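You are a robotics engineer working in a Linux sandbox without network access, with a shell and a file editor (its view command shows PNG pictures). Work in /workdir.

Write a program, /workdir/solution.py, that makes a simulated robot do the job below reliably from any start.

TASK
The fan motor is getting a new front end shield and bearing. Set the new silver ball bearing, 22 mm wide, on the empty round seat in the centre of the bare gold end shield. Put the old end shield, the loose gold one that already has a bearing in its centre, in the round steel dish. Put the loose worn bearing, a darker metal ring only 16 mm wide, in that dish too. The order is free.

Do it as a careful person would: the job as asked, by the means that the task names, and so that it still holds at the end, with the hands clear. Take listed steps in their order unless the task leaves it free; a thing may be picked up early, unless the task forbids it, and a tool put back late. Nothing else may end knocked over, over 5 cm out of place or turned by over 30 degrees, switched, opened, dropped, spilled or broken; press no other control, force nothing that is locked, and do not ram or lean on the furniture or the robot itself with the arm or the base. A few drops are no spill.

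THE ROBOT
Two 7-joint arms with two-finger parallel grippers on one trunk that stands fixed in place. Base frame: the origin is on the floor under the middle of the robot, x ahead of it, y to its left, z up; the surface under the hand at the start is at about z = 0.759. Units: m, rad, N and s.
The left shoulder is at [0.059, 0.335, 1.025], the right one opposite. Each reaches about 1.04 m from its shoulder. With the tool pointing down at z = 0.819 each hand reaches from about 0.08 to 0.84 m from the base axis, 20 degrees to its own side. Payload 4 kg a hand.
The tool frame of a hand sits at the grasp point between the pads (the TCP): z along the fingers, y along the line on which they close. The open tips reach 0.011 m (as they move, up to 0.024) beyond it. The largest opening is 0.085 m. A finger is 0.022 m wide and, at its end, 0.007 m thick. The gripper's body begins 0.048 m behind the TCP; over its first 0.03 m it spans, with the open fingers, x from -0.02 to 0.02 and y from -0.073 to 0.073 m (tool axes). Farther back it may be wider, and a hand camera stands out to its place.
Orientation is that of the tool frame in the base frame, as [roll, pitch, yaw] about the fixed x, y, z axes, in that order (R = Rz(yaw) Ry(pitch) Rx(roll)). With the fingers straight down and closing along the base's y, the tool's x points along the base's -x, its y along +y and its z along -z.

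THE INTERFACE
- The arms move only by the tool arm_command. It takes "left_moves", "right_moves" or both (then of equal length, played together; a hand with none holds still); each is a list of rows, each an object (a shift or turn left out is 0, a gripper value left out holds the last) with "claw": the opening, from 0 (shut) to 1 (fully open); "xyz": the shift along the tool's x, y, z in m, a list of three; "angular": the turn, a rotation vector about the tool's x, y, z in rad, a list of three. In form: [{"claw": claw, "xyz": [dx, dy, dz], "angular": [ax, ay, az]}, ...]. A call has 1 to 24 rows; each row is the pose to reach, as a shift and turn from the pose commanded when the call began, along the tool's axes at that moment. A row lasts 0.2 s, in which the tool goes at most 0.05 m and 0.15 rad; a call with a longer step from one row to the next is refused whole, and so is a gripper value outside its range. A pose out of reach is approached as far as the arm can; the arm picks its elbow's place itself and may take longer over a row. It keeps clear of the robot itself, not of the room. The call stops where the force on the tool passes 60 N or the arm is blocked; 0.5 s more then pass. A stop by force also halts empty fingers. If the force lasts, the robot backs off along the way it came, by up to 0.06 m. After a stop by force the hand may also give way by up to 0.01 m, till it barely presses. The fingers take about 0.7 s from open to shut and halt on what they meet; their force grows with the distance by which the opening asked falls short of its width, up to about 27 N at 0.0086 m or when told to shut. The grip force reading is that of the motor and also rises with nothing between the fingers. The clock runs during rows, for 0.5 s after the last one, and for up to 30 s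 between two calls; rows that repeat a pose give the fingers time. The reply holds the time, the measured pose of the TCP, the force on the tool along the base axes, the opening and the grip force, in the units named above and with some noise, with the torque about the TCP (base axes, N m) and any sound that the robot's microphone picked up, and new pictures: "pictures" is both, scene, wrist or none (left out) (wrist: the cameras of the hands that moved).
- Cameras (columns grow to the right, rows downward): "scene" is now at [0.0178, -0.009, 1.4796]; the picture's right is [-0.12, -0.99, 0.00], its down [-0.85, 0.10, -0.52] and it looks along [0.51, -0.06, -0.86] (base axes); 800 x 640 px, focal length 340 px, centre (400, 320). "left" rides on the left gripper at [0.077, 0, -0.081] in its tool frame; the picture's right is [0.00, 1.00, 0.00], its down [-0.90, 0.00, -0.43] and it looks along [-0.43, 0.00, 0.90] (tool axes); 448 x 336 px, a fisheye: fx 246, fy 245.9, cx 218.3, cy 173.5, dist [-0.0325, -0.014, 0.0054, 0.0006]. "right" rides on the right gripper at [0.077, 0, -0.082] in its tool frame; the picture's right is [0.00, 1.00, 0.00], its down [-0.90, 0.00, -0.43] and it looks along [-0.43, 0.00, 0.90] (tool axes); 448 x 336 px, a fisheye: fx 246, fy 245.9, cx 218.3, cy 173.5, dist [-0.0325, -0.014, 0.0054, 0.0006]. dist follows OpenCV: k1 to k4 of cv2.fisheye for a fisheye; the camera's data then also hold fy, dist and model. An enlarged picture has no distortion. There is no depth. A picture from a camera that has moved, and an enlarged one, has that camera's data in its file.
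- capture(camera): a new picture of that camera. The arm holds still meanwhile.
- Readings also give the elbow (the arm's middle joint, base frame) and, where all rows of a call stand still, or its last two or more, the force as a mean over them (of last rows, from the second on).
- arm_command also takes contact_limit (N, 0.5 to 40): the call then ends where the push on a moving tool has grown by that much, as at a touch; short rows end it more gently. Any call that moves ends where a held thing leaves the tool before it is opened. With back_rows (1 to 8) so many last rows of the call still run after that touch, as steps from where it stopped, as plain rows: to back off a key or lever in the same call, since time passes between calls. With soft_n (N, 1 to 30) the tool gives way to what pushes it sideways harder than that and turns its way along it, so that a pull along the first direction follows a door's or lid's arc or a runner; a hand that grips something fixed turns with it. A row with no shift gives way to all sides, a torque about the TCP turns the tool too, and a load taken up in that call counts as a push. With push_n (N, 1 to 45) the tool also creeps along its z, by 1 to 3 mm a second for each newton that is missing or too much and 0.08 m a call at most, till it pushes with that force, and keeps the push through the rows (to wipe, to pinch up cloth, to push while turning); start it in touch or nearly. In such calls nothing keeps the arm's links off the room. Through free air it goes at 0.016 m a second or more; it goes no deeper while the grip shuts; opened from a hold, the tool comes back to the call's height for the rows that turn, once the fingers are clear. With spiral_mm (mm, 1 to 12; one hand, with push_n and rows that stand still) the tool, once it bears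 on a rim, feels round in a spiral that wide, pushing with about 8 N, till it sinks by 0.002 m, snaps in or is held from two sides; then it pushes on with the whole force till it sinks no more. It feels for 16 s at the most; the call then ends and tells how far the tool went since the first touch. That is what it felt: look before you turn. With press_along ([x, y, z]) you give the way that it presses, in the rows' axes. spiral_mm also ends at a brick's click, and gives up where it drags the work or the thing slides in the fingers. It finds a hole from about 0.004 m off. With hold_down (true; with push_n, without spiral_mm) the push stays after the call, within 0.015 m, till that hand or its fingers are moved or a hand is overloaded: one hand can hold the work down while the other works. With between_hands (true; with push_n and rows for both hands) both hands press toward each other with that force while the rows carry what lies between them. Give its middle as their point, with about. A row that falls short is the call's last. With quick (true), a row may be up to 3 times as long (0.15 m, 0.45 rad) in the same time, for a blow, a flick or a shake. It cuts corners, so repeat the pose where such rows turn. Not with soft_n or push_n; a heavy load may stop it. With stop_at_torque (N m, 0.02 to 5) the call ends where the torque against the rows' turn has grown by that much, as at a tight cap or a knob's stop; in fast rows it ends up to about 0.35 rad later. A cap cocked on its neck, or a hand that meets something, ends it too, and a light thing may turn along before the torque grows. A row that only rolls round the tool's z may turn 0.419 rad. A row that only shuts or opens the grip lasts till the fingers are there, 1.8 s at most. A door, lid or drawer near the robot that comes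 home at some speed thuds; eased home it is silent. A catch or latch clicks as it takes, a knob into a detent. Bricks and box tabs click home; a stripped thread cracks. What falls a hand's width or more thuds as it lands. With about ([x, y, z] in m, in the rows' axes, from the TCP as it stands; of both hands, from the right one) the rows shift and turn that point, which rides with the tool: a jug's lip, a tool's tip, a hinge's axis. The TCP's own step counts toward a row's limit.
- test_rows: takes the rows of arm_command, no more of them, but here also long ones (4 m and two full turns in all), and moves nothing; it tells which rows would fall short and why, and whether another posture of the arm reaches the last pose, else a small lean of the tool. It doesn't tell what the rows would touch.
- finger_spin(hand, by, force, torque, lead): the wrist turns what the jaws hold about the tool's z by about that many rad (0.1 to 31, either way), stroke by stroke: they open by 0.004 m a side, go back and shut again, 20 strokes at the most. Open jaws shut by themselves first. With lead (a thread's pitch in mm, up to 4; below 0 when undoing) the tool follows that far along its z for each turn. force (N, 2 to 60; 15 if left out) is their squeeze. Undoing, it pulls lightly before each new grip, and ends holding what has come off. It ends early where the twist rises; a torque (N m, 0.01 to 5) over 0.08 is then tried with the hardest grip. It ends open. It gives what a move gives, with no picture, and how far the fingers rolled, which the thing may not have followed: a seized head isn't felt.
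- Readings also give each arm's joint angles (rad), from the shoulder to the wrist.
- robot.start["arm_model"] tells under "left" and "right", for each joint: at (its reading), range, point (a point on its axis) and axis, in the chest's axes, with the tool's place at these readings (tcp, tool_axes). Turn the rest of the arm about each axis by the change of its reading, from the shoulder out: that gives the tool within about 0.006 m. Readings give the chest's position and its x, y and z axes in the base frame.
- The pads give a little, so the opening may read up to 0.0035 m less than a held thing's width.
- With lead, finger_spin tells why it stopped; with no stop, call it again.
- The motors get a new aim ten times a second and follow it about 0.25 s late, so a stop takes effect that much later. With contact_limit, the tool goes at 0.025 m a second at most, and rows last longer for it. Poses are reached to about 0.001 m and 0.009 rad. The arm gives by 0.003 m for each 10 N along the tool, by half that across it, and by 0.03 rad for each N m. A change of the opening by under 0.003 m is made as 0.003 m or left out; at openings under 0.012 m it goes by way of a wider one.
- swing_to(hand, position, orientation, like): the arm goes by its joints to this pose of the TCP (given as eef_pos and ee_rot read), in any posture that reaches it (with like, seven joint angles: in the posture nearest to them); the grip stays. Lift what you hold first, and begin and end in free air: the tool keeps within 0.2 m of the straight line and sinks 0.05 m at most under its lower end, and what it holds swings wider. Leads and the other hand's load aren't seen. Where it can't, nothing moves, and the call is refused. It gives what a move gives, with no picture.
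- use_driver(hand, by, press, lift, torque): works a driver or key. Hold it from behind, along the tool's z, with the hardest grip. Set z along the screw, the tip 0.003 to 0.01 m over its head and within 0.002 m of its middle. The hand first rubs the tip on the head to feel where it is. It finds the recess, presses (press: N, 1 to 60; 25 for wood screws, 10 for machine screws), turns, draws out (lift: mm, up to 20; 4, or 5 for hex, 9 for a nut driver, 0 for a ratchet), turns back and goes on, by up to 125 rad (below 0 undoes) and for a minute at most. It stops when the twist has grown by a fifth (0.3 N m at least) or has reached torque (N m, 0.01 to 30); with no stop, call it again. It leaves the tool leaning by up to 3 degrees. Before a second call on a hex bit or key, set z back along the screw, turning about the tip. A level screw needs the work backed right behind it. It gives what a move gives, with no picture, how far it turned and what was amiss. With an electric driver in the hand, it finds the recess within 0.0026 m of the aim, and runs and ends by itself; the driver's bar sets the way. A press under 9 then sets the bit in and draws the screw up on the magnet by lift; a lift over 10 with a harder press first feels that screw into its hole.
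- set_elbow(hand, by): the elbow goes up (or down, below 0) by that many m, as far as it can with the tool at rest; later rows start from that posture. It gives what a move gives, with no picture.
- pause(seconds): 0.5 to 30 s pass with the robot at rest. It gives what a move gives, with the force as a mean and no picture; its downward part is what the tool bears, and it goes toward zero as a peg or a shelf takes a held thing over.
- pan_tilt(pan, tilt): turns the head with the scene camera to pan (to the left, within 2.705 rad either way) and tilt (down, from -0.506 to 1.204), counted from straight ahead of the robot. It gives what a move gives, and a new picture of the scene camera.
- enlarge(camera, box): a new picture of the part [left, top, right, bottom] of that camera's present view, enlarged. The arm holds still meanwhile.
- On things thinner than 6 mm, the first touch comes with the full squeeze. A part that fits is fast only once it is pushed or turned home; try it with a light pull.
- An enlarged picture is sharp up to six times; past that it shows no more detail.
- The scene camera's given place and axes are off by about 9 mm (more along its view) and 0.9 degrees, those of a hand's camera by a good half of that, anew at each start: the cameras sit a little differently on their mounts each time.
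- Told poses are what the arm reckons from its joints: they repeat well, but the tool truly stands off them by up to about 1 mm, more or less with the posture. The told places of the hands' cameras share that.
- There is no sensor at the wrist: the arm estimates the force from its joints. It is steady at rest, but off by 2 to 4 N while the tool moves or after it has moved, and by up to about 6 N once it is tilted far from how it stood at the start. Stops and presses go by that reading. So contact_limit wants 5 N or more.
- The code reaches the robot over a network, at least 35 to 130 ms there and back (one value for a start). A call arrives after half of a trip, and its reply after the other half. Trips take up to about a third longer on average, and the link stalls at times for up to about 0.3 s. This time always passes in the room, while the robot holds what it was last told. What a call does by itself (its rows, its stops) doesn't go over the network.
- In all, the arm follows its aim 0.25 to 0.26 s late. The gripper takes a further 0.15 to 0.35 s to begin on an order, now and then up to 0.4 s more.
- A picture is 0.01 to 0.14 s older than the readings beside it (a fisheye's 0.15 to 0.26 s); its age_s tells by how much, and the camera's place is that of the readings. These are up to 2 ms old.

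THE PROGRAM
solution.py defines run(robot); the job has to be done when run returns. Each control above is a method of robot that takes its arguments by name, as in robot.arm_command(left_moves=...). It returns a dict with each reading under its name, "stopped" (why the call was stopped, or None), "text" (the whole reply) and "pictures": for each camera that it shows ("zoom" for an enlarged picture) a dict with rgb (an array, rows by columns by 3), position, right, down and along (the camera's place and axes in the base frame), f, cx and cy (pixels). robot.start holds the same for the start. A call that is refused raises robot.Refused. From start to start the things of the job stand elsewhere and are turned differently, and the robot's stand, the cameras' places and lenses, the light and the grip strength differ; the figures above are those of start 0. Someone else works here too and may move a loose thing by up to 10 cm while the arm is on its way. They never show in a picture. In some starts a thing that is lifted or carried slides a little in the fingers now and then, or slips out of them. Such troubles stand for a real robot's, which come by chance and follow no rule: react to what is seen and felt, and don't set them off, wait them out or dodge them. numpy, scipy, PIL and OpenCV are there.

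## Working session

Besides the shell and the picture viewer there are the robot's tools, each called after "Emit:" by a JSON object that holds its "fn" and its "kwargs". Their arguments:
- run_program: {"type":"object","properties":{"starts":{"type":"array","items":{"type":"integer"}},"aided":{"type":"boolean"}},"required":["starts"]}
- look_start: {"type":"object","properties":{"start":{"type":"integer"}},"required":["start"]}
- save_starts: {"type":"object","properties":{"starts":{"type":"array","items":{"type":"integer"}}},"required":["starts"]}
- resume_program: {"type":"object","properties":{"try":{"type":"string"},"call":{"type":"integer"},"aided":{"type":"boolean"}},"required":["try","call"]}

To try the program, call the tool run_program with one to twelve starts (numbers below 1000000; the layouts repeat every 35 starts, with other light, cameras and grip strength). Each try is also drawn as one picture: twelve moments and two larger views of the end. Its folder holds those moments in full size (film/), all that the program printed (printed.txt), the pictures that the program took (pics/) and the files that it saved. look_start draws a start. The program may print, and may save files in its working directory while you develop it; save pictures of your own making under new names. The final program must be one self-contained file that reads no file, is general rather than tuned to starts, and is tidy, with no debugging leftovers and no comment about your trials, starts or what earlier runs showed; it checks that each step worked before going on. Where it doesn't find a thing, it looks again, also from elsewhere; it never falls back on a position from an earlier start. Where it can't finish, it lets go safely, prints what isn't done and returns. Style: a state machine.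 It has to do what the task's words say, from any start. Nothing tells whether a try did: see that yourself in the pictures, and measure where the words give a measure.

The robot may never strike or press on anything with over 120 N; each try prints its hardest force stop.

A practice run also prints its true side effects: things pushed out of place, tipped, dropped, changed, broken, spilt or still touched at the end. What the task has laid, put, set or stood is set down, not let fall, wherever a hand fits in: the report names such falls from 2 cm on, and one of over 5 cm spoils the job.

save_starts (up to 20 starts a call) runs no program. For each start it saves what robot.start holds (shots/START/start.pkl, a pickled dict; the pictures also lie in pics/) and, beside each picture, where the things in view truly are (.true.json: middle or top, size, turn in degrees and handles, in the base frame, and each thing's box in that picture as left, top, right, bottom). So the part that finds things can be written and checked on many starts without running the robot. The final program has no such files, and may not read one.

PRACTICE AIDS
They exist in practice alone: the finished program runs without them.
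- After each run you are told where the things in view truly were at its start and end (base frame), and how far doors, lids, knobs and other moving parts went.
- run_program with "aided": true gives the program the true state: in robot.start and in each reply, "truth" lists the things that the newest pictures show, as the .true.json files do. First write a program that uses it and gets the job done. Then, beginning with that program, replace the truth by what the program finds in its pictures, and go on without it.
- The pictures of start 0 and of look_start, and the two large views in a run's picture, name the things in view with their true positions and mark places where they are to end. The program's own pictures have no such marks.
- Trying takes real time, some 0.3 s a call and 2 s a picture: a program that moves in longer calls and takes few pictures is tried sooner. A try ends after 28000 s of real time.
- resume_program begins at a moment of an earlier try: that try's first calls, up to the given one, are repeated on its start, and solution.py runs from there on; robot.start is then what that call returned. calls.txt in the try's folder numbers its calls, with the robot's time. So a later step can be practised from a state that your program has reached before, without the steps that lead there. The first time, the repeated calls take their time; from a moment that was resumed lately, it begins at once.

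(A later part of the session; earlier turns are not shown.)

```bash
cd /workdir && cat dev/p5_scene.py
```

```text
# ------------------------------------------------------------- what is known

LEDGES = (0.0, SEAT_HEIGHT, DISH_FLOOR, SHIELD.height, STEEL_DISH.height)  # where a part may lie, over the bench
ANY_HEIGHT = (-0.024, -0.012, 0.0, 0.012, 0.024)  # and seem to lie, to a camera whose place isn't known well
SLANTS = (0.25, 0.5, 0.75, 1.0)
TILE = 0.02                      # the span within which a standing part looks much the same


class Scene:
    """The booth and the parts as they were last seen."""

    def __init__(self):
        self.booth = None
        self.parts = {}
        self.handled = set()     # parts that the hand has been at; they may lie any way

    def note(self, name, part):
        self.parts[name] = part
        if name not in self.handled:
            self.booth.back = max(self.booth.back, part.position[0] + 0.02)

    def others(self, name):
        return [part for other, part in self.parts.items() if other != name]

    def is_near(self, name, point, distance):
        return name in self.parts and apart(point, self.parts[name].position) < distance

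    def ground(self, name, points):
        """The height of the floor that a part would have under it at each point."""
        hosts = [host for host in self.others(name) if host.shape.bore[0] > SHAPES[name][0].girth[0]]
        return np.max([np.full(points.shape[:-1], BENCH), *(host.ground(points) for host in hosts)], axis=0)

    def clearance(self, name, points):
        """How far some points are from all parts but one."""
        return min((part.clearance(points) for part in self.others(name) if apart(points[0], part.position) < 0.25),
                   default=1.0)

    def at_rest(self, view, name, part):
        """The part lying flat on what is under it, unless an exact view speaks against that."""
        top = view.onto(part.top, self.ground(name, part.position) + part.shape.height)
        flat = replace(part, position=top - UP * part.shape.height, axes=upright(top, part.yaw).axes)
        if view.exact:
            flat = view.fit(flat, (1e-5, 1e-4))
        return flat if flat.quality > part.quality - 0.1 else part

    def is_that_shield(self, view, name, part):
        """The old end shield is the one with a bearing, as long as nothing has been moved."""
        if self.handled & {OLD, NEW} and self.is_near(BARE if name == OLD else OLD, part.position, 0.03):
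            return False
        if part.shape is not SHIELD or part.slant > 0.15:
            return name in self.handled
        if name == BARE and NEW in self.handled:
            return True
        return view.shows(BEARING, part.carry(UP * BEARING.height)) == (name == OLD)

    def is_that_bearing(self, view, name, part):
        """It is neither the bearing in the old end shield nor the other loose one."""
        if OLD in self.parts and self.is_near(OLD, view.onto(part.top, self.parts[OLD].position[2] + 0.007), 0.012):
            return False
        if name not in self.handled and view.shows(SHIELD, part.position + UP * SHIELD.height):
            return False
        if part.shape.stands:
            return view.is_grey(part.carry(part.shape.edges[:, 0] * [0, 1, 1]))
        return all(view.fit(Part.under(rival, part.top, part.axes), (0.002, 0.02)).quality < part.quality
                   for rival in SHAPES[WORN if name == NEW else NEW] if not rival.stands)

    def is_borne(self, name, part):
        """Whether a part lies on the floor, on something small or on another part."""
        hull = part.hull()
        gap = (hull[:, 2] - self.ground(name, hull)).min()
        return -0.008 < gap and (gap < 0.012 or self.clearance(name, hull) < 0.004)

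    def is_detail(self, view, name, part):
        """Whether a part shows within the outline of a larger one."""
        return any(apart(view.onto(part.top, other.top[2]), other.position) < other.shape.girth[1]
                   for other in self.others(name) if other.shape.radius > part.shape.radius)

    def could_be(self, view, name, part):
        """Tell a part from what looks like it."""
        if name in self.handled:
            doubtful = (part.shape.stands or part.slant > 0.2) and part.position[0] > self.booth.back
            possible = not doubtful and self.is_borne(name, part)
        else:
            possible = not self.is_detail(view, name, part)
        if not possible or self.booth.room(part.position) < 0.0:
            return False
        if name in (OLD, BARE):
            return self.is_that_shield(view, name, part)
        return name == DISH or self.is_that_bearing(view, name, part)

    def candidates(self, view, name, place, span, thorough):
        """Batches of what might be a part near a place, the likelier ways to lie first."""
        handled, last = name in self.handled, self.parts.get(name)
        lying = [shape for shape in SHAPES[name] if not shape.stands] if handled else SHAPES[name][:1]
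        rises = ANY_HEIGHT if not view.exact else LEDGES if handled else (0.0,)
        if last is not None and (last.slant > 0.1 or last.shape.stands):
            yield [view.fit(last, (0.01, 0.1)), *view.find(last.shape, last.top, span, (last.axes,), (0.01, 0.1))]
        yield [part for shape, rise in product(lying, rises) for part in
               view.find(shape, at_height(place, BENCH + rise + shape.height), span, count=2 + int(span / 0.05))]
        if not (handled and thorough):
            return
        count = int(np.ceil(span / TILE))
        ticks = (2 * np.arange(count) + 1 - count) * TILE
        tiles = [place + [x, y, 0.0] for x, y in product(ticks, ticks)]
        yield [part for shape, tile in product(SHAPES[name][len(lying):], tiles) for part in
               view.find(shape, at_height(tile, self.ground(name, tile) + shape.height), TILE, slack=(0.002, 0.03))]
        for slant in SLANTS:
            yield [part for shape in lying
                   for part in view.find_leaning(shape, at_height(place, BENCH + 0.008), span, slant)]

    def sightings(self, view, name, place, span, least=SEEN, thorough=True):
        """Where a picture shows a part within a span of a place, the best first."""
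        kept = []
        for batch in self.candidates(view, name, place, span, thorough):
            rested = [self.at_rest(view, name, part) for part in batch if part.quality > 0.8 * least]
            pool, kept = best_first(kept + rested), []
            for part in pool:
                vague = part.slant > 0.2 and name != OLD  # a leaning ring fits many things
                clear = part.quality > least + 0.1 * vague
                fresh = all(apart(part.top, other.top) > part.shape.radius for other in kept)
                if clear and fresh and self.could_be(view, name, part):
                    kept.append(part)
            if kept and kept[0].quality > WELL_SEEN:
                break
        return kept

    def is_in_place(self, name):
        part, host = self.parts[name], self.parts[DESTINATION[name]]
        offset = apart(part.position, host.position)
        sunk = abs(part.position[2] - host.ground(host.position)) < 0.004
        if part.shape.righted or part.slant > 0.1 or not sunk:
            return False
        if name == NEW:
            return offset < 0.0015
        if name == OLD:
            return offset < 0.032 and not self.is_near(WORN, part.position, 0.036)
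        leaves_room = offset > 0.027 or self.is_near(OLD, host.position, 0.032)
        return offset < 0.047 and leaves_room


# --------------------------------------------------------------------- plans

HOPELESS = 1000.0                # the cost of a pose that the hand can't take
TILTS = np.arange(-0.5, 1.13, 0.06)  # with these, nothing of the hand is lower than its fingertips


@dataclass
class Stance:
    """How the hand stands to take or to leave a part."""
    tool: Pose
    width: float                 # of what comes between the fingers
    opening: float
    cost: float
    held: Part = None            # the part in the tool frame, the way up that it is to be set down


def cheapest(stances, *surcharges):
    """The stance that costs least; a surcharge is worked out only while it can matter."""
    best = None
    for stance in sorted(stances, key=lambda stance: stance.cost):
        for surcharge in surcharges:
            if best is None or stance.cost < min(best.cost, HOPELESS):
                stance.cost += surcharge(stance)
        if best is None or stance.cost < best.cost:
            best = stance
    return best


def grips(shape):
    """How the fingers may close on a part: azimuth, offset from its middle, depth, width, spare opening, cost."""
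    spares = ((0.015, 0.0), (0.010, 5.0)) if shape.radius > 0.02 else ((0.014, 0.0), (0.008, 3.0), (0.005, 7.0))
    for (rank, depth), (spare, cost) in product(enumerate(shape.depths), spares):
        for azimuth in (0.0, np.pi) if shape.righted else (0.0,):
            yield azimuth, 0.0, depth, 2 * shape.girth[0], spare, cost + 2 * rank
            if shape.stands:     # on its faces
                yield azimuth + np.pi / 2, 0.0, 0.6 * depth, 2 * shape.box[0], spare, cost + 2 * rank + 3
    if shape is SHIELD:          # astride its wall
        for (rank, depth), side in product(enumerate(shape.depths), (-0.033, 0.033)):
            yield 0.0, side, depth, 0.005, 0.018, 15.0 + 2 * rank


def tilt_of(tool):
    return np.arctan2(tool.axes[2, 0], -tool.axes[2, 2])


@lru_cache(maxsize=None)
def holds(shape):
    """Stances in a part's own frame.  Those with which the hand can right a fallen part are preferred."""
    part, stances = Part(np.zeros(3), shape=shape), []
    for tilt, shift, (azimuth, side, depth, width, spare, cost) in product(
            TILTS, (-0.008, -0.005, 0.0, 0.005, 0.008), grips(shape)):
        # The end of the pads passes the part's middle at the depth, with that shift from their own middle.
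        axes = tool_axes(azimuth, tilt)
        tool = Pose(np.array([0.0, side, shape.height - depth]) - axes @ [shift, 0.0, tip_reach(width)], axes)
        tips, held = fingertips(width, width), tool.inverse() @ part
        if part.clearance(tool.carry(hand_points(width + spare))) < 0.002:
            continue
        if side and tool.carry(tips)[:, 2].min() < 0.007:
            continue
        cost += 6 * abs(tilt - 0.2) + 200 * abs(shift + depth * np.sin(tilt) / 2)
        if shape.righted:
            end = held.righted().inverse()
            fall = -end.carry(tips)[:, 2].min()
            if abs(tilt_of(end) - TILTS.mean()) < 0.86 and abs(end.axes[2, 1]) < 0.1 and fall < 0.01:
                held, cost = held.righted(), cost + over(fall)
            else:
                cost += 50
        stances.append(Stance(tool, width, width + spare, cost, held))
    return stances


class Planner:
    """Chooses poses and paths for the hand from what is known."""

    def __init__(self, scene):
        self.scene = scene
        self.failures = []       # tool poses that didn't work

    def awkwardness(self, name, tool, points):
        """A cost for holding the tool at a pose, with the points that ride on it."""
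        points, wrist = tool.carry(points), tool.carry(-UP * HAND) + np.outer([-1, 1], [0.0, 0.05, 0.0])
        room = min(self.scene.booth.room(points), self.scene.booth.room(wrist)) - 0.02
        gap = min(self.scene.clearance(name, points), points[:, 2].min() - BENCH + 0.008, room)
        repeats = sum(np.linalg.norm(shift) < 0.005 and np.linalg.norm(spin) < 0.25
                      for shift, spin in map(tool.step_to, self.failures))
        return (2 * over(0.006 - gap) + 10 * over(0.001 - gap) + HOPELESS * (gap < -0.0015) + 10 * repeats
                + 0.4 * over(self.scene.booth.intrusion(points)))

    def headroom(self, name, stance):
        """How high the fingertips are over the floor."""
        tips = stance.tool.carry(fingertips(stance.width, stance.opening))
        return float((tips[:, 2] - self.scene.ground(name, tips)).min())

    def vantage(self, point, mount, distance, side=0.0, tilt=0.45):
        """A pose from which the hand's camera looks at a point, from farther off if there is no room."""
        stances, hand = [], hand_points(FULL_OPENING)
        for swing, lean, farther in product((0.0, -0.3, 0.3, -0.6, 0.6), np.arange(0.15, 1.0, 0.05), (1.0, 1.4, 2.0)):
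            axes = tool_axes(outward(point) + side + swing, lean)
            tool = Pose(point - axes @ mount.carry(UP * distance * farther), axes)
            cost = strain(tool) + 8 * abs(swing) + 10 * abs(lean - tilt) + 40 * (farther - 1)
            stances.append(Stance(tool, 0.0, FULL_OPENING, cost))
        return cheapest(stances, lambda stance: 3 * over(self.scene.booth.intrusion(stance.tool.carry(hand)) + 0.03),
                        lambda stance: self.awkwardness(None, stance.tool, hand)).tool

    def landing(self, name, hold, spot):
        """A cost for setting a part down on a spot with a hold."""
        end = replace(hold, tool=upright(spot, outward(spot)) @ hold.tool)
        return (min(strain(end.tool), 60.0) + 3 * over(0.001 - self.headroom(name, end))
                + min(self.awkwardness(name, end.tool, hand_points(hold.width + 0.006)), 60.0))

    def grasp(self, name):
        """The best way to take a part that also lets the hand set it down again, if there is one."""
        part, spot = self.scene.parts[name], min(self.spots(name), key=lambda spot: spot[1])[0]
        straight, period = outward(part.position) - part.yaw, part.shape.period
        spins = np.arange(0.0, 6.28, period) if period else straight + np.arange(-15, 16) * 0.2
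        stances = []
        for hold in holds(part.shape):
            cost = hold.cost + (0.0 if part.shape.righted else 0.5 * self.landing(name, hold, spot))
            stances += [replace(hold, tool=part @ upright(np.zeros(3), spin) @ hold.tool, cost=cost + 5 * swing)
                        for spin, swing in zip(spins, abs(wrap(spins + hold.tool.yaw - straight))) if swing < 1.9]
        best = cheapest(stances, lambda stance: strain(stance.tool) + HOPELESS * (strain(stance.tool) > 40),
                        lambda stance: 15 * over(0.001 - self.headroom(name, stance)),
                        lambda stance: self.awkwardness(name, stance.tool, hand_points(stance.opening)))
        return best if best.cost < HOPELESS else None

    def spots(self, name):
        """Places for a part at its destination, each with a cost."""
        host = self.scene.parts[DESTINATION[name]]
        middle = at_height(host.position, host.ground(host.position))
        if name == NEW:
            return [(middle, 0.0)]
        # The bearing goes to the far side of the dish, and leaves the near side to the shield.
        mate, offset, radii = ((OLD, 0.038, (0.03, 0.038, 0.043)) if name == WORN else
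                               (WORN, -0.012, (0.004, 0.012, 0.019)))
        wanted = middle + offset * heading(outward(middle))
        spots = [middle + radius * heading(outward(middle) + k * np.pi / 8) for radius in radii for k in range(16)]
        return [(spot, 100 * apart(spot, wanted) + 100 * self.scene.is_near(mate, spot, 0.044)) for spot in spots]

    def free_spots(self, name, origin):
        """Places with room round them where a part can be laid aside, each with a cost."""
        booth, reach = self.scene.booth, SHAPES[name][0].radius + 0.025
        spots = np.array([[x, booth.across(share), BENCH]
                          for x, share in product(np.arange(0.46, 0.73, 0.02), np.linspace(0.15, 0.85, 21))])
        costs = 100 * booth.clutter(spots[None], reach)[0] + 30 * apart(spots, origin)
        for other in self.scene.others(name):
            costs += 2000 * np.maximum(0.0, other.shape.radius + reach + 0.02 - apart(spots, other.position))
        return list(zip(spots, costs))

    def outlook(self, name, part):
        """A cost for the next step in righting a part."""
        if not part.shape.righted:
            return 0.0
        spins = (0.0,) if part.shape.stands else np.arange(4) * np.pi / 2
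        tools = [part @ Pose(UP * part.shape.height / 2, tool_axes(spin + azimuth, tilt))
                 for spin in spins for azimuth, tilt in ((0.0, TILTS[0]), (np.pi, TILTS[-1]))]
        return min(strain(tool) + self.awkwardness(name, tool, hand_points(FULL_OPENING))
                   for tool in tools if abs(wrap(tool.yaw - outward(part.position))) < 1.75)

    def release(self, name, tool, held, width, spots):
        """The best way to set a part, now held with the tool at a pose, down on one of some spots."""
        hold, load, stances = held.inverse(), held.hull(), []
        for (spot, cost), swing, spare in product(spots, np.arange(-5, 6) * 0.3, (0.010, 0.005)):
            azimuth = outward(spot) + swing
            cost += 5 * abs(swing) + 3 * abs(azimuth - tool.yaw) + 5 * (spare < 0.01)
            stances.append(Stance(upright(spot, azimuth - hold.yaw) @ hold, width, round(width + spare, 4), cost))

        def awkwardness(stance):
            return self.awkwardness(name, stance.tool, np.vstack([hand_points(stance.opening), load]))

        best = cheapest(stances, lambda stance: strain(stance.tool), awkwardness,
                        lambda stance: self.outlook(name, stance.tool @ held))
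        return replace(best, tool=best.tool.shifted(UP * max(0.0, -self.headroom(name, best))))

    def way_out(self, name, stance):
        """The direction in which a part is best lifted: straight up, or back along the fingers."""
        points = stance.tool.carry(np.vstack([hand_points(stance.width), stance.held.hull()]))
        return max((UP, stance.tool.axes[:, 2] / stance.tool.axes[2, 2]), key=lambda way: min(
            0.005, *(self.scene.clearance(name, points + way * rise) for rise in np.arange(1, 10) * 0.005)))

    def level(self, name, path):
        """The height for a carried part's foot: just over the things along a path."""
        reach = SHAPES[name][0].radius + 0.03
        tops = [other.top[2] for other in self.scene.others(name)
                if apart(path, other.position).min() < other.shape.radius + reach]
        return max([BENCH + SHIELD.height, *tops]) + 0.013

    def route(self, name, start, end):
        """A path for a carried part: over plain cloth where it can, and into the dish from the robot's side."""
        shares = np.linspace(0.0, 1.0, 41)
        bows = np.array(list(product(np.linspace(-0.3, 0.3, 13), *[np.linspace(-0.12, 0.12, 7)] * 2)))
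        sways = bows @ np.sin(np.pi * np.outer([1, 2, 3], shares))
        paths = start + shares[:, None] * (end - start) + sways[..., None] * np.cross(UP, end - start)
        radius = SHAPES[name][0].radius + 0.015
        risk = 1.0 + 8 * self.scene.booth.clutter(paths, radius)
        risk += 200 * np.maximum(0.0, paths[..., 0] - max(start[0], end[0]))
        for other in self.scene.others(name):
            distance = apart(paths, other.position)
            nearness = np.clip((other.shape.radius + radius + 0.02 - distance) / 0.03, 0.0, 1.0)
            if other.shape is STEEL_DISH:
                behind = (paths - other.position) @ heading(outward(other.position)) / (distance + 1e-9)
                nearness *= (distance > 0.06) * (1 + behind)
            risk += 8 * nearness
        return paths[(risk[:, 1:] * apart(paths[:, 1:], paths[:, :-1])).sum(1).argmin()]
```

```bash
cd /workdir && cat dev/p6_job.py; cat dev/ev.py dev/trace.py dev/inj.py dev/ed.py dev/lg.sh dev/build.sh
```

```text
# --------------------------------------------------------- the state machine

class State(Enum):
    PREPARE = auto()
    SURVEY = auto()
    CALIBRATE = auto()
    CHOOSE = auto()
    INSPECT = auto()
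    GRASP = auto()
    CARRY = auto()
    SET_DOWN = auto()
    LAY_ASIDE = auto()
    LET_GO = auto()
    SEARCH = auto()
    RECOVER = auto()
    UNTWIST = auto()
    LEAVE = auto()
    END = auto()


class Job:
    MOST_STEPS = 150
    MOST_TRIES = 10              # to take one part
    MOST_SEARCHES = 4            # for one part
    MOST_MISSES = 3              # in setting a part down at its destination
    CRUISE = BENCH + 0.085       # the empty hand travels with its TCP at least this high

    def __init__(self, robot):
        self.robot = robot
        self.rig = Rig(robot)
        self.scene = Scene()
        self.planner = Planner(self.scene)
        self.steps = 0
        self.name = None         # the part in work
        self.held = None         # that part in the tool frame
        self.origin = None       # where it was taken from
        self.misses = 0          # how often setting it down has failed since
        self.stuck = False       # whether a move has failed since the arm was put in its working posture
        self.wanted = None       # the part that is missing
        self.checked = set()     # parts seen in their places since the hand last moved one
        self.given_up = {}       # parts, and why; likewise
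        self.tries, self.searches = Counter(), Counter()

    def run(self):
        state = State.PREPARE
        while state is not State.END and self.steps < 2 * self.MOST_STEPS:
            self.steps += 1
            state = self.step(state)
        for name, host in DESTINATION.items():
            if name not in self.checked:
                reason = self.given_up.get(name, "too many steps")
                print(f"Not done: the {name} isn't seen in its place in the {host}: {reason}.")

    def step(self, state):
        """Run a state, and tell which one follows."""
        try:
            return getattr(self, state.name.lower())()
        except Missing as missing:
            self.wanted = missing.args[0]
            return State.LAY_ASIDE if self.rig.holding else State.SEARCH
        except Dropped:
            self.scene.note(self.name, Part(at_height(self.load().position, BENCH), shape=SHAPES[self.name][0]))
            return State.RECOVER
        except (Blocked, self.robot.Refused):
            if self.scene.booth is None:
                return State.SURVEY
            self.planner.failures.append(self.rig.aim)
            self.stuck = state is not State.UNTWIST
            return State.RECOVER

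    # Moving and looking

    def load(self):
        """The held part in the base frame."""
        return self.rig.pose @ self.held

    def doorway(self):
        return replace(Rig.PARKED, position=np.array([Rig.PARKED.position[0], self.scene.booth.left - 0.22, 0.99]))

    def travel(self, target, opening=FULL_OPENING):
        """Take the empty hand up, across and down to a pose."""
        here = self.rig.pose
        if apart(here.position, Rig.PARKED.position) < 0.03:
            here = self.doorway()
        level = np.clip(max(here.position[2], target.position[2]), self.CRUISE, self.doorway().position[2])
        corners = [pose.raised_to(max(pose.position[2], level)) for pose in (here, target)]
        self.rig.move(*corners, target, opening=opening)
        self.rig.raise_elbow()

    def park(self):
        if apart(self.rig.pose.position, Rig.PARKED.position) > 0.03:
            self.travel(self.doorway())
            self.rig.move(Rig.PARKED)

    def head_views(self, pan):
        """Enlarged pictures of the booth's floor, each with the place that it shows."""
        self.park()
        self.rig.overview(pan)
        places = [np.array([0.72, self.scene.booth.across(share), BENCH]) for share in (0.27, 0.73)]
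        return [(self.rig.view("scene", place, 0.22), place) for place in places]

    def look(self, name, span):
        """Measure a part from where the hand is; tell whether it shows near its last place."""
        last = self.scene.parts[name]
        blockers = [self.load().hull()] if self.rig.holding else []
        view = self.rig.view("left", last.top, last.shape.radius + span, blockers)
        seen = self.scene.sightings(view, name, last.position, span)
        if seen:
            self.scene.note(name, seen[0])
        return bool(seen)

    def visit(self, name, sides=(0.0, 0.6)):
        """Go and measure a part from above."""
        last = self.scene.parts.get(name)
        for side in sides if last else ():
            self.travel(self.planner.vantage(last.top, self.rig.mount, 0.2 + 0.4 * last.shape.radius, side))
            if self.look(name, 0.04 if last.quality else 0.07):
                return
        raise Missing(name)

    def measure_hold(self):
        """See how the part sits in the fingers; it may have slid."""
        load, slack = self.load(), (0.005, 0.1)
        view = self.rig.view("left", load.top, load.shape.radius + 0.012)
        seen = [view.fit(load, slack)]
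        if seen[0].quality < WELL_SEEN:
            pivoted = [turn(angle * self.rig.pose.axes[:, 1]) @ load.axes for angle in (-0.4, -0.2, 0.0, 0.2, 0.4)]
            seen = best_first(seen + view.find(load.shape, load.top, 0.012, pivoted, slack, count=2))
        if seen[0].quality > 0.8 * SEEN:
            self.held = self.rig.pose.inverse() @ seen[0]

    def lift(self, toward, way=UP):
        """Raise the part, or the fingers that left it, over the things on the line to a point."""
        level = self.planner.level(self.name, np.linspace(self.load().position, toward, 20))
        self.rig.move(self.rig.pose.shifted(way * max(0.01, level - self.load().hull()[:, 2].min())), stride=0.012)

    def carry_to(self, tool):
        """Bring the held part over the place that it has with the tool at a pose, and turn it to match."""
        start, here, there = self.rig.pose, self.load().position, (tool @ self.held).position
        path, hull = self.planner.route(self.name, here, at_height(there, here[2])), self.held.hull()
        level = max(self.planner.level(self.name, path), start.carry(hull)[:, 2].min() - 0.002)
        swing = UP * (tool.yaw - start.yaw)
        lean = start.step_to(Pose(np.zeros(3), turn(-swing)) @ tool)[1]
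        count = int(np.clip(max(apart(here, there) / 0.017, np.linalg.norm([swing, lean]) / 0.09), 1, 20))
        stations = []
        for share in np.arange(1, count + 1) / count:
            axes = turn(share * swing) @ start.axes @ turn(share * lean)
            position = path[round(share * (len(path) - 1))] - axes @ self.held.position
            stations.append(Pose(at_height(position, level - (hull @ axes[2]).min()), axes))
        self.rig.move(*stations)

    def release_on(self, spots):
        return self.planner.release(self.name, self.rig.pose, self.held, self.rig.holding, spots)

    def open_fingers(self, opening):
        self.scene.note(self.name, self.load())
        self.rig.holding = 0.0
        self.rig.grip(opening)

    def put_on(self, spots, leeway):
        """Lower the part by feel onto one of some spots, and let go if it comes to rest at the right height."""
        stance = self.release_on(spots)
        self.carry_to(stance.tool)
        near = stance.tool.shifted(0.008 * UP)
        touched = self.rig.move(near, stride=0.005, touch=8)
        if not touched:
            self.rig.settle(near)
            touched = self.rig.move(stance.tool.shifted(-0.012 * UP), stride=0.002, touch=6)
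        if touched and abs(self.rig.pose.position[2] - stance.tool.position[2]) < leeway:
            self.open_fingers(stance.opening)
        else:
            self.misses += 1
            self.planner.failures.append(stance.tool)
        self.lift(self.load().position)

    # The states; each returns the next one

    def prepare(self):
        self.rig.make_ready()
        return State.SURVEY

    def survey(self):
        """Find the booth's walls and the parts, roughly, with the head camera."""
        self.scene.booth = Booth(self.rig.overview(0.0), back=0.7)
        views = self.head_views(0.0)
        for name in SHAPES:
            seen = best_first(part for view, place in views
                              for part in self.scene.sightings(view, name, place, 0.22, least=0.4))
            if seen:
                self.scene.note(name, seen[0])
        return State.CALIBRATE

    def calibrate(self):
        """Learn how the cameras sit on their mounts, from views of the new bearing."""
        if NEW not in self.scene.parts:
            raise Missing(NEW)
        rough, sightings = self.scene.parts[NEW], []
        for distance, side, tilt in ((0.27, 0.0, 0.25), (0.17, 0.6, 0.25), (0.17, -0.6, 0.25), (0.17, 0.0, 0.55)):
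            top, span = self.scene.parts[NEW].top, 0.025 if sightings else 0.05
            self.travel(self.planner.vantage(top, self.rig.mount, distance, side, tilt))
            view = self.rig.view("left", top, BEARING.radius + span)
            seen = best_first(part for rise in ANY_HEIGHT
                              for part in view.find(BEARING, top + UP * rise, span, slack=(0.03, 1e-4)))
            if not seen or seen[0].quality < SEEN or not self.scene.could_be(view, NEW, seen[0]):
                raise Missing(NEW)
            sightings.append((camera_pose(view.picture), view.camera.inverse().carry(seen[0].top)))
            correction, top, misfit = mount_correction(sightings)
            if misfit > 0.0006:
                raise Missing(NEW)
            self.rig.corrections["left"] = correction
            self.scene.parts[NEW] = replace(seen[0], position=at_height(top, BENCH))
        self.rig.calibrated = True
        shift = (self.scene.parts[NEW].position - rough.position) * [1, 1, 0]
        if np.linalg.norm(shift) < 0.04:
            self.rig.corrections["scene"] = Pose(shift @ camera_pose(self.rig.lenses["scene"]).axes)
            head = View(self.rig.lenses["scene"], self.rig.corrections["scene"])
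            self.scene.booth = Booth(head, self.scene.booth.back + shift[0])
            for name in set(self.scene.parts) - {NEW}:
                self.scene.parts[name] = self.scene.parts[name].shifted(shift)
        return State.CHOOSE

    def choose(self):
        """Go on with the part in work, then with any other that isn't yet seen in its place."""
        if self.stuck:
            return State.UNTWIST
        if self.steps > self.MOST_STEPS:
            return State.LEAVE
        if not self.rig.calibrated and self.searches[NEW] <= self.MOST_SEARCHES and NEW not in self.given_up:
            return State.CALIBRATE
        for name in (self.name, *DESTINATION):
            if name and name not in self.checked and name not in self.given_up:
                self.name = name
                return State.INSPECT
        return State.LEAVE

    def inspect(self):
        """Measure the part and its destination; it is to be taken unless it lies there."""
        name, parts = self.name, self.scene.parts
        self.visit(DESTINATION[name])
        host = parts[DESTINATION[name]]
        if not (self.scene.is_near(name, host.position, host.shape.bore[0]) and self.look(name, 0.025)):
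            self.visit(name)
        if self.scene.is_in_place(name):
            self.checked.add(name)
        elif self.tries[name] >= self.MOST_TRIES:
            self.given_up[name] = "it could not be taken or would not stay"
        else:
            return State.GRASP
        return State.CHOOSE

    def grasp(self):
        """Come down along the fingers, look again just short of the part, and take it."""
        name, before = self.name, self.scene.parts[self.name]
        stance = self.planner.grasp(name)
        if stance is None:
            self.given_up[name] = "there is no room to take it"
            return State.CHOOSE
        self.tries[name] += 1
        back = UP + stance.tool.axes[:, 2] * [1, 1, 0] / min(stance.tool.axes[2, 2], -0.75)
        near = stance.tool.shifted((min(before.shape.height, 0.03) + 0.006) * back)
        far = near.shifted(0.04 * UP)
        self.travel(far, stance.opening)
        touched = self.rig.move(near, stride=0.005, touch=8)
        if not touched:
            shift = np.zeros(3) if before.shape.righted or before.slant > 0.1 else self.last_look()
            if shift is None:
                self.rig.move(far)
                return State.INSPECT
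            stance.tool = stance.tool.shifted(shift)
            touched = self.rig.move(stance.tool, stride=0.003, touch=8)
        self.scene.handled.add(name)
        if not touched:
            self.rig.settle(stance.tool)
            self.rig.grip(0.0)
            if abs(self.rig.width - stance.width) < 0.004:
                return self.take_up(stance)
            self.rig.grip(stance.opening)
        self.planner.failures.append(stance.tool)
        self.rig.move(near, far, stride=0.015)
        return State.INSPECT

    def last_look(self):
        """How far the part is from where it was measured; None if it has to be measured anew."""
        before = self.scene.parts[self.name]
        if not self.look(self.name, 0.012):
            return np.zeros(3) if self.tries[self.name] > 1 else None
        shift = self.scene.parts[self.name].top - before.top
        return shift if np.linalg.norm(shift) < 0.005 else None

    def take_up(self, stance):
        """Lift the part.  One that had fallen over is laid aside, a quarter turn nearer to upright."""
        part = self.scene.parts[self.name]
        self.held, self.origin, self.misses = stance.held, part.position, 0
        self.rig.holding = stance.width
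        self.checked.clear()
        self.given_up.clear()
        toward = part if part.shape.righted else self.scene.parts[DESTINATION[self.name]]
        self.lift(toward.position, self.planner.way_out(self.name, stance))
        return State.LAY_ASIDE if part.shape.righted else State.CARRY

    def carry(self):
        """Bring the part over its destination, and make sure that this is still there."""
        if self.misses >= self.MOST_MISSES:
            return State.LAY_ASIDE
        host = DESTINATION[self.name]
        self.carry_to(self.release_on(self.planner.spots(self.name)).tool)
        before = self.scene.parts[host].position
        if not (self.look(host, 0.02) or self.look(host, 0.12)):
            raise Missing(host)
        if self.scene.is_near(host, before, 0.01):
            return State.SET_DOWN
        self.misses += 1
        return State.CARRY

    def set_down(self):
        self.measure_hold()
        self.put_on(self.planner.spots(self.name), 0.004)
        return State.CARRY if self.rig.holding else State.CHOOSE

    def lay_aside(self):
        """Set the part down on a free spot, so that it can be taken anew."""
        if self.misses >= 2 * self.MOST_MISSES:
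            return State.LET_GO
        self.put_on(self.planner.free_spots(self.name, self.origin), 0.012)
        if self.rig.holding:
            return State.LAY_ASIDE
        if self.misses:
            self.name = None
        return State.CHOOSE

    def let_go(self):
        """Lower the part by feel right where it is, and open the fingers."""
        height = self.load().hull()[:, 2].min() - BENCH
        with suppress(Blocked):
            self.rig.move(self.rig.pose.shifted(-(height + 0.01) * UP), stride=0.004, touch=6)
        self.open_fingers(self.rig.holding + 0.01)
        self.name = None
        return State.RECOVER

    def search_views(self, name, last):
        """Pictures from more and more places, each with the place and the span that it shows."""
        around = [] if last is None else [last.position + [x, y, 0.0] for x, y in product((0.05, -0.05), repeat=2)]
        sweep = [np.array([x, self.scene.booth.across(share), BENCH])
                 for x, share in product((0.55, 0.7, 0.85, 0.42), (0.14, 0.38, 0.62, 0.86))]
        for places, pan in ((around, 0.0), (sweep, 0.15)):
            for place in (at_height(place, BENCH) for place in places):
                self.travel(self.planner.vantage(place, self.rig.mount, 0.3))
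                yield self.rig.view("left", place, 0.09 + SHAPES[name][0].radius), place, 0.09
            for view, place in self.head_views(pan):
                yield view, place, 0.22

    def search(self):
        """Look for a missing part, and check each lead from close by."""
        name = self.wanted
        self.searches[name] += 1
        last = self.scene.parts.pop(name, None)
        for view, place, span in self.search_views(name, last) if self.searches[name] <= self.MOST_SEARCHES else ():
            for lead in self.scene.sightings(view, name, place, span, least=0.45, thorough=view.exact)[:2]:
                self.scene.parts[name] = lead
                try:
                    self.visit(name, sides=(0.0,))
                    return State.CHOOSE
                except Missing:
                    del self.scene.parts[name]
        for part, host in DESTINATION.items():
            if name in (part, host):
                self.given_up[part] = f"the {name} was not found"
        return State.CHOOSE

    def recover(self):
        """After a slip or a collision: rise clear."""
        here = self.rig.pose
        with suppress(Blocked):
            if self.rig.holding:
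                self.misses += 1
                self.lift(self.load().position)
            else:
                self.rig.move(here.raised_to(max(here.position[2] + 0.01, self.CRUISE)), stride=0.015)
        return State.LAY_ASIDE if self.rig.holding else State.CHOOSE

    def untwist(self):
        """Take the empty hand out of the booth, and put the arm back in its working posture."""
        self.stuck = False
        with suppress(Blocked):
            self.travel(self.doorway())
        self.rig.swing(self.doorway())
        return State.CHOOSE

    def leave(self):
        """Take the hand out of the booth."""
        self.park()
        return State.END


def run(robot):
    Job(robot).run()
import pickle,glob,time,sys,re
exec(open('/workdir/dev/final.py').read())
TN={NEW:'new ball bearing',WORN:'worn bearing',OLD:'front end shield',BARE:'bare end shield',DISH:'steel parts dish'}
def load(pat): return pickle.load(open(sorted(glob.glob(pat))[0],'rb'))
def foot(t): return np.array([t['centre'][0],t['centre'][1],t['foot_top_z'][0]])
def mid(t): return np.array([t['centre'][0],t['centre'][1],np.mean(t['foot_top_z'])])
def err(p,t): return np.round(1000*(p.carry(UP*p.shape.height/2)-mid(t)),1)
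def tag(s): return 'E' if s.stands else 'B' if s.righted else ''
I=Pose(np.zeros(3))
s=pickle.load(open('/workdir/shots/0/start.pkl','rb'))
MOUNT=read_pose(s,'left').inverse()@camera_pose(s['pictures']['left'])
BOOTH0=View(s['pictures']['scene'],I)
def vload(f,handled=None,exact=None):
    d=load(f); v=View(d['pic'],I); v.camera=Pose(*d['camera']); v.clear=d['clear'].astype(np.float32)
    v.exact=d.get('exact',v.camera.position[2]<1.3) if exact is None else exact
    sc=Scene(); sc.parts={k:Part(p[0],p[1],SHAPES[k][p[2] if len(p)>2 else 0],p[3] if len(p)>3 else 1.0) for k,p in d['parts'].items()}
    sc.handled=set(d.get('handled',()) if handled is None else handled)
    sc.booth=Booth(BOOTH0,d.get('back',0.86)); sc.booth.left,sc.booth.right=d.get('lr',(0.42,-0.45))
    return v,sc,d
def draw(v,p,im=None):
    if im is None:
        im=v.picture['rgb'].copy(); im[v.clear<0.5]=im[v.clear<0.5]//2+np.uint8([0,50,0])
    if p is None: return im
    tol=max(0.9,0.5*p.shape.grain*v.scale(p.position))
    uv,n,o,f,vis=v.edges_near(p,1.5*tol)
    for q,g in zip(uv,f&(abs(o)<tol)): cv2.circle(im,(int(round(q[0])),int(round(q[1]))),1,(0,255,0) if g else (255,0,0),-1)
    return im
def grid(ims,cols,size=400):
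    ims=[cv2.resize(cv2.copyMakeBorder(i,0,max(i.shape[:2])-i.shape[0],0,max(i.shape[:2])-i.shape[1],0),(size,size),interpolation=cv2.INTER_AREA) for i in ims]
    while len(ims)%cols: ims.append(ims[0]*0)
    cv2.imwrite('/workdir/pics/m.png',np.vstack([np.hstack(ims[i:i+cols]) for i in range(0,len(ims),cols)])[:,:,::-1])
def show(p,name,t=None): return '%s q%.2f%s sl%.0f %s'%(np.round(p.position,4),p.quality,tag(p.shape),np.degrees(p.slant),'' if t is None else 'err %s tilt %s'%(err(p,t),t['tilt']))
def plan(r): return 'NONE' if r is None else 'cost %.1f w %.3f open %.3f %s tilt %.0f az %.0f'%(r.cost,r.width,r.opening,np.round(r.tool.position,4),np.degrees(tilt_of(r.tool)),np.degrees(r.tool.yaw))
def mantle(v,p):
    if not p.shape.stands: return ''
    h,r=p.shape.box[:2]
    pts=np.array([[x*h,y*r,r+r*np.sqrt(1-y*y)] for x in (-0.5,0,0.3) for y in np.linspace(-0.7,0.7,15)])
    return np.median(sample(v.image,v.project(p.carry(pts))[None])[0],0).round()


# ---- development tracing (not part of the final program)
import pickle, builtins
_log = open('log.txt', 'w')
def L(*a):
    builtins.print(*a, file=_log); _log.flush()
_TN={NEW:'new ball bearing',WORN:'worn bearing',OLD:'front end shield',BARE:'bare end shield',DISH:'steel parts dish'}
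INJECT = {}
FAKE = {}
def tag(s): return 'E' if s.stands else 'B' if s.righted else ''
def _inject(s, f, kw):
    job = s.job; rig = job.rig
    plan = INJECT.get(s.key, {})
    if not rig.holding or 'left_moves' not in kw or not plan.get(job.name) or 'xyz' not in kw['left_moves'][0]: return f(**kw)
    d = plan[job.name][0]; host = job.scene.parts[DESTINATION[job.name]].position
    at = lambda r: (rig.pose @ Pose(np.array(r['xyz']), turn(r['angular'])) @ job.held).position
    rows = kw['left_moves']; prev = {'xyz': [0, 0, 0], 'angular': [0, 0, 0]}
    for i, r in enumerate(rows):
        if apart(at(r), host) <= d and at(r)[2] > BENCH + 0.033:
            for u in np.linspace(0.1, 1, 10):
                q = {c: list(np.array(prev[c]) * (1 - u) + u * np.array(r[c])) for c in ('xyz', 'angular')}
                if apart(at(q), host) <= d: break
            plan[job.name].pop(0)
            f(left_moves=rows[:i] + [q]); f(left_moves=[{'claw': min(1, (rig.holding + 0.008) / 0.085)}] * 2)
            rep = f(left_moves=[{'claw': 0.0}] * 2); L('   INJECTED drop', job.name, d, np.round(at(q), 4)); _seq.append('[inj %.3f]' % d)
            return rep
        prev = r
    return f(**kw)
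class _Proxy:
    def __init__(s, robot):
        s._r = robot; s.start = robot.start; s.Refused = robot.Refused; s.truth = {}; s.n = 0; s.t = 0; s.job = None
    def __getattr__(s, k):
        f = getattr(s._r, k)
        def g(**kw):
            s.n += 1
            try: rep = _inject(s, f, kw) if k == 'arm_command' and INJECT else f(**kw)
            except s._r.Refused as e:
                L('   REFUSED', k, str(e)[:200]); builtins.print('REFUSED', k, str(e)[:100]); raise
            for t in rep.get('truth') or []: s.truth[t['name']] = t
            s.t = rep.get('t', s.t); s.rep = rep
            if k in ('arm_command', 'swing_to'):
                L('   #%d t%.1f' % (s.n, s.t), k[:3], len(kw.get('left_moves', [])), kw.get('contact_limit', ''), np.round(rep['left_eef_pos'], 4), 'rot', np.round(rep['left_ee_rot'][1:], 2), 'w', rep['left_width'], 'f', np.round(rep['left_ft_force']), 'q6 %.2f' % rep['left_joint angles'][5], 'el', np.round(rep['left_elbow'], 2), str(rep['stopped'] or '')[:110])
            return rep
        return g
def _wrap(cls, name, after):
    f = getattr(cls, name)
    def g(self, *a, **k):
        r = f(self, *a, **k); after(self, r, *a, **k); return r
    setattr(cls, name, g)
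def _err(name, pose):
    t = _P.truth.get(_TN[name])
    if not t: return ''
    return 'err %s tilt %s' % (np.round(1000 * (pose.carry(UP * SHAPES[name][0].height / 2) - [t['centre'][0], t['centre'][1], np.mean(t['foot_top_z'])]), 1), t.get('tilt'))
def _view(self, v, camera, point, radius, blockers=()):
    pickle.dump({'pic': v.picture, 'camera': (v.camera.position, v.camera.axes), 'clear': v.clear.astype(bool), 'truth': _P.truth, 'point': point,
                 'exact': v.exact, 'handled': set(_P.job.scene.handled), 'back': _P.job.scene.booth.back, 'lr': (_P.job.scene.booth.left, _P.job.scene.booth.right),
                 'parts': {k: (p.position, p.axes, SHAPES[k].index(p.shape) if p.shape in SHAPES[k] else 0, p.quality) for k, p in _P.job.scene.parts.items()}}, open('v%03d.pkl' % _P.n, 'wb'))
    L('   view v%03d' % _P.n, camera, np.round(point, 3), round(radius, 3))
_wrap(Rig, 'view', _view)
_wrap(Scene, 'sightings', lambda s, r, view, name, *a, **k: L('   see', name, *['%s q%.2f%s sl%.0f %s' % (np.round(p.position, 4), p.quality, tag(p.shape), np.degrees(p.slant), _err(name, p)) for p in r[:2]]))
_wrap(Planner, 'grasp', lambda s, r, name: L('   grasp plan NONE') if r is None else L('   grasp plan', name, 'w %.3f' % r.width, 'cost %.1f' % r.cost, 'open %.3f' % r.opening, np.round(r.tool.position, 4), 'tilt %.0f az %.0f' % (np.degrees(tilt_of(r.tool)), np.degrees(r.tool.yaw))))
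_wrap(Planner, 'release', lambda s, r, name, *a: L('   release plan', name, 'cost %.1f' % r.cost, 'open %.3f' % r.opening, np.round(r.tool.position, 4), 'tilt %.0f az %.0f' % (np.degrees(tilt_of(r.tool)), np.degrees(r.tool.yaw))))
_wrap(Job, 'measure_hold', lambda s, r: L('   hold', np.round(s.held.position * 1000, 1), 'q%.2f' % s.held.quality, 'slant %.1f' % np.degrees((s.rig.pose @ s.held).slant), _err(s.name, s.rig.pose @ s.held)))
_mc = mount_correction
def mount_correction(sightings):
    r = _mc(sightings); L('   mount', np.round(r[0].position * 1000, 1), np.round(np.degrees(Rotation.from_matrix(r[0].axes).as_rotvec()), 2), 'misfit %.2f' % (r[2] * 1000), _err(NEW, Pose(r[1] - 0.007 * UP))); return r
_seq = []
def _state(name):
    f = getattr(Job, name)
    def g(self):
        L('==', name.upper(), self.name, 't%.0f' % _P.t, '#%d' % _P.n)
        if name in ('grasp', 'search', 'lay_aside', 'calibrate', 'untwist', 'let_go'): _seq.append(name[:3] + ':' + str(self.wanted if name == 'search' else self.name)[:3] + (tag(self.scene.parts[self.name].shape) if name == 'grasp' else ''))
        if name == 'grasp' and FAKE.get(_P.key, {}).get(self.name):
            FAKE[_P.key][self.name] -= 1; p = self.scene.parts[self.name]; _seq.append('[fake]')
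            if p.shape.stands: self.scene.parts[self.name] = replace(p, axes=p.axes @ turn(UP * np.pi))
            else: self.scene.parts[self.name] = replace(p, shape=replace(p.shape, righted=SHAPES[self.name][-1]))
        try: return f(self)
        except Exception as e:
            L('   !!', type(e).__name__, e.args); _seq.append('%s(%s#%d)' % (type(e).__name__, name, _P.n)); raise
    setattr(Job, name, g)
for _s in State:
    if _s is not State.END: _state(_s.name.lower())
def run(robot):
    global _P
    _P = _Proxy(robot); job = _P.job = Job(_P)
    _P.key = _KEYS.get(tuple(np.round(robot.start['left_eef_pos'], 3)))
    job.run()
    L('booth', job.scene.booth.left, job.scene.booth.right, job.scene.booth.back)
    p = job.scene.parts
    builtins.print(' '.join(_seq[:40]), 't%.0f' % _P.t, 'seat off %.1f' % (1000 * apart(p[NEW].position, p[BARE].position)) if NEW in p and BARE in p else '')
INJECT = {12: {OLD: [0.092]}, 13: {OLD: [0.058]}}
FAKE = {22: {NEW: 2}, 7: {WORN: 1, OLD: 2}}
def sub(path, old, new):
    s=open(path).read()
    assert s.count(old)==1, (path, old, s.count(old))
    open(path,'w').write(s.replace(old,new))
P1,P2,P3,P4,P5,P6=['/workdir/dev/'+n+'.py' for n in 'p1_head p2_vision p3_hand p4_arm p5_scene p6_job'.split()]
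#!/bin/bash
# lg.sh run from to  (call numbers)
awk -v a=$2 -v b=$3 '{ if (match($0,/#[0-9]+/)) n=substr($0,RSTART+1,RLENGTH-1)+0; if (n>=a && n<=b) print }' /workdir/runs/$1/log.txt | sed 's/stopped in row/STOP/; s/(left hand): the force on the tool changed.*//; s/  */ /g' | grep -v "^== CHOOSE" | cut -c1-190
#!/bin/bash
# build.sh [final]
cd /workdir; cat dev/p1_head.py dev/p2_vision.py dev/p3_hand.py dev/p4_arm.py dev/p5_scene.py dev/p6_job.py > dev/final.py
if [ "$1" = final ]; then cp dev/final.py solution.py; else cat dev/final.py dev/trace.py dev/keys.py $2 > solution.py; fi
python3 -c "import ast;ast.parse(open('solution.py').read())"; wc -l dev/final.py
```

```bash
cd /workdir && ls runs | tail -12 && dev/lg.sh 016_start22 55 100
```

```text
014_start10
014_start11
014_start12
014_start13
015_start11
015_start12
015_start13
015_start26
016_start12
016_start13
016_start22
016_start7
== GRASP old end shield t115 #55
 grasp plan old end shield w 0.070 cost 12.1 open 0.085 [0.7862 0.0542 0.787 ] tilt 37 az -38
 #56 t117.7 arm 6 [0.7687 0.0679 0.8568] rot [-0.64 -0.65] w 0.085 f [-0. 1. 1.] q6 0.38 el [0.41 0.34 1.26] 
 #57 t119.9 arm 8 8 [0.7683 0.0675 0.8166] rot [-0.64 -0.66] w 0.085 f [1. 1. 0.] q6 0.31 el [0.42 0.33 1.25] 
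 view v059 left [0.791 0.051 0.784] 0.057
 see old end shield [0.7912 0.051 0.76 ] q0.82 sl0 err [ 1.2 -0. 0. ] tilt 0
 #60 t124.3 arm 13 8 [0.7868 0.054 0.787 ] rot [-0.64 -0.66] w 0.085 f [ 1. 2. -0.] q6 0.32 el [0.44 0.33 1.21] 
 #61 t126.1 arm 3 [0.7866 0.0542 0.7866] rot [-0.64 -0.66] w 0.0691 f [1. 2. 0.] q6 0.32 el [0.44 0.33 1.21] 
 #62 t127.6 arm 5 [0.7864 0.0544 0.8429] rot [-0.64 -0.66] w 0.0691 f [-1. 1. -2.] q6 0.42 el [0.42 0.33 1.24] 
== CARRY old end shield t128 #62
 release plan old end shield cost 2.7 open 0.080 [ 0.6335 -0.2159 0.801 ] tilt 37 az -44
 #63 t132.0 arm 18 [ 0.633 -0.2152 0.8419] rot [-0.64 -0.76] w 0.0691 f [ 1. 2. -2.] q6 0.37 el [0.34 0.13 1.26] 
 view v065 left [ 0.646 -0.228 0.802] 0.094
 see dish [ 0.6471 -0.2276 0.76 ] q0.85 sl0 err [ 2.1 -0.6 0. ] tilt 0
== SET_DOWN old end shield t133 #65
 view v067 left [ 0.637 -0.219 0.839] 0.057
 hold [-11.6 -0. 25. ] q0.00 slant 0.3 err [ 1.1 -1. 8.6] tilt 6
 release plan old end shield cost 2.4 open 0.080 [ 0.6344 -0.2154 0.801 ] tilt 37 az -44
 #68 t135.8 arm 1 [ 0.6337 -0.2163 0.8415] rot [-0.64 -0.77] w 0.0691 f [ 0. 2. -1.] q6 0.39 el [0.34 0.13 1.26] 
 #69 t137.8 arm 7 8 [ 0.6356 -0.2154 0.8096] rot [-0.64 -0.76] w 0.0691 f [ 1. 0. -0.] q6 0.31 el [0.35 0.12 1.24] 
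 #70 t138.5 arm 1 [ 0.6343 -0.2147 0.8091] rot [-0.64 -0.77] w 0.0691 f [ 0. 1. -0.] q6 0.32 el [0.35 0.12 1.24] 
 #71 t139.3 arm 1 [ 0.6343 -0.2161 0.8093] rot [-0.64 -0.76] w 0.0691 f [ 1. 0. -0.] q6 0.31 el [0.35 0.12 1.24] 
 #72 t140.0 arm 1 [ 0.6342 -0.215 0.8092] rot [-0.64 -0.76] w 0.0691 f [ 1. -0. 1.] q6 0.31 el [0.35 0.12 1.24] 
 #73 t141.5 arm 11 6 [ 0.6348 -0.2145 0.8084] rot [-0.64 -0.76] w 0.0691 f [-0. 1. 0.] q6 0.31 el [0.35 0.12 1.24] STOP 5 
 #74 t142.7 arm 3 [ 0.6345 -0.2152 0.8422] rot [-0.64 -0.76] w 0.0691 f [ 0. 1. -1.] q6 0.38 el [0.35 0.13 1.26] 
== CARRY old end shield t143 #74
 release plan old end shield cost 5.8 open 0.080 [ 0.6293 -0.2106 0.801 ] tilt 37 az -44
 #75 t143.4 arm 1 [ 0.6292 -0.2106 0.8415] rot [-0.63 -0.77] w 0.0691 f [ 1. 1. -1.] q6 0.37 el [0.34 0.13 1.26] 
 view v077 left [ 0.647 -0.228 0.802] 0.094
 see dish [ 0.647 -0.2275 0.76 ] q0.96 sl0 err [ 2. -0.5 0. ] tilt 0
== SET_DOWN old end shield t144 #77
 view v079 left [ 0.634 -0.214 0.838] 0.057
 hold [-11.6 -0. 25. ] q0.00 slant 0.4 err [ 2.6 -2.4 7.1] tilt 0
 release plan old end shield cost 5.8 open 0.080 [ 0.6292 -0.2105 0.801 ] tilt 37 az -44
 #80 t146.9 arm 1 [ 0.6298 -0.2103 0.842 ] rot [-0.64 -0.76] w 0.0691 f [ 1. 1. -1.] q6 0.36 el [0.34 0.13 1.26] 
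 #81 t148.9 arm 7 8 [ 0.6287 -0.2109 0.8086] rot [-0.64 -0.76] w 0.0691 f [ 0. 1. -0.] q6 0.29 el [0.35 0.12 1.25] 
 #82 t149.6 arm 1 [ 0.6287 -0.2099 0.8095] rot [-0.64 -0.76] w 0.0691 f [ 0. 1. -0.] q6 0.29 el [0.35 0.12 1.25] 
 #83 t150.3 arm 1 [ 0.63 -0.2097 0.8095] rot [-0.63 -0.77] w 0.0691 f [0. 2. 0.] q6 0.30 el [0.35 0.12 1.25] 
 #84 t151.1 arm 1 [ 0.6286 -0.2109 0.8088] rot [-0.65 -0.77] w 0.0691 f [-0. 0. 0.] q6 0.28 el [0.34 0.11 1.25] 
 #85 t152.6 arm 10 6 [ 0.6297 -0.2116 0.8083] rot [-0.65 -0.76] w 0.0691 f [-0. 0. 1.] q6 0.27 el [0.35 0.12 1.25] STOP 5 
 #86 t153.7 arm 3 [ 0.6292 -0.2107 0.8423] rot [-0.64 -0.77] w 0.0691 f [ 1. 1. -2.] q6 0.35 el [0.34 0.13 1.26] 
== CARRY old end shield t154 #86
 release plan old end shield cost 7.2 open 0.080 [ 0.6394 -0.2116 0.801 ] tilt 37 az -61
 #87 t154.9 arm 3 [ 0.6394 -0.2124 0.8422] rot [-0.65 -1.05] w 0.0691 f [ 0. 2. -1.] q6 0.46 el [0.4 0.19 1.23] 
 view v089 left [ 0.647 -0.228 0.802] 0.094
 see dish [ 0.6472 -0.2282 0.76 ] q0.87 sl0 err [ 2.2 -1.2 0. ] tilt 0
== SET_DOWN old end shield t156 #89
 view v091 left [ 0.642 -0.217 0.839] 0.057
 hold [-11.6 -0. 25. ] q0.00 slant 0.4 err [ 2.1 -2.3 7.6] tilt 0
 release plan old end shield cost 6.4 open 0.080 [ 0.6396 -0.2123 0.801 ] tilt 37 az -61
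 #92 t158.5 arm 1 [ 0.6399 -0.2123 0.8426] rot [-0.64 -1.05] w 0.0691 f [ 0. 2. -1.] q6 0.48 el [0.4 0.19 1.23] 
 #93 t160.5 arm 7 8 [ 0.6397 -0.2117 0.8085] rot [-0.64 -1.06] w 0.0691 f [-0. 2. 0.] q6 0.42 el [0.41 0.19 1.21] 
 #94 t161.2 arm 1 [ 0.64 -0.2116 0.8096] rot [-0.64 -1.05] w 0.0691 f [-0. 2. -1.] q6 0.41 el [0.41 0.19 1.21] 
 #95 t161.9 arm 1 [ 0.6387 -0.2126 0.8085] rot [-0.64 -1.06] w 0.0691 f [-0. 1. 0.] q6 0.42 el [0.41 0.18 1.21] 
 #96 t162.8 arm 1 [ 0.6396 -0.2125 0.8088] rot [-0.64 -1.06] w 0.0691 f [-0. 2. -1.] q6 0.41 el [0.41 0.18 1.21] 
 #97 t164.3 arm 10 6 [ 0.64 -0.2125 0.8085] rot [-0.64 -1.06] w 0.0691 f [-0. 2. -1.] q6 0.41 el [0.41 0.18 1.21] STOP 4 
 #98 t165.4 arm 3 [ 0.6398 -0.2117 0.8415] rot [-0.64 -1.06] w 0.0691 f [-0. 1. -2.] q6 0.46 el [0.4 0.19 1.23] 
== CARRY old end shield t165 #98
== LAY_ASIDE old end shield t165 #98
 release plan old end shield cost 16.8 open 0.080 [ 0.4801 -0.0086 0.787 ] tilt 37 az -91
 #99 t169.2 arm 15 [ 0.4798 -0.0088 0.8427] rot [-0.64 -1.59] w 0.0688 f [-1. 1. -1.] q6 0.48 el [0.4 0.44 1.24] 
 #100 t171.7 arm 10 8 [ 0.4814 -0.0087 0.7951] rot [-0.64 -1.6 ] w 0.0688 f [-0. 1. -1.] q6 0.37 el [0.42 0.43 1.22] 
```

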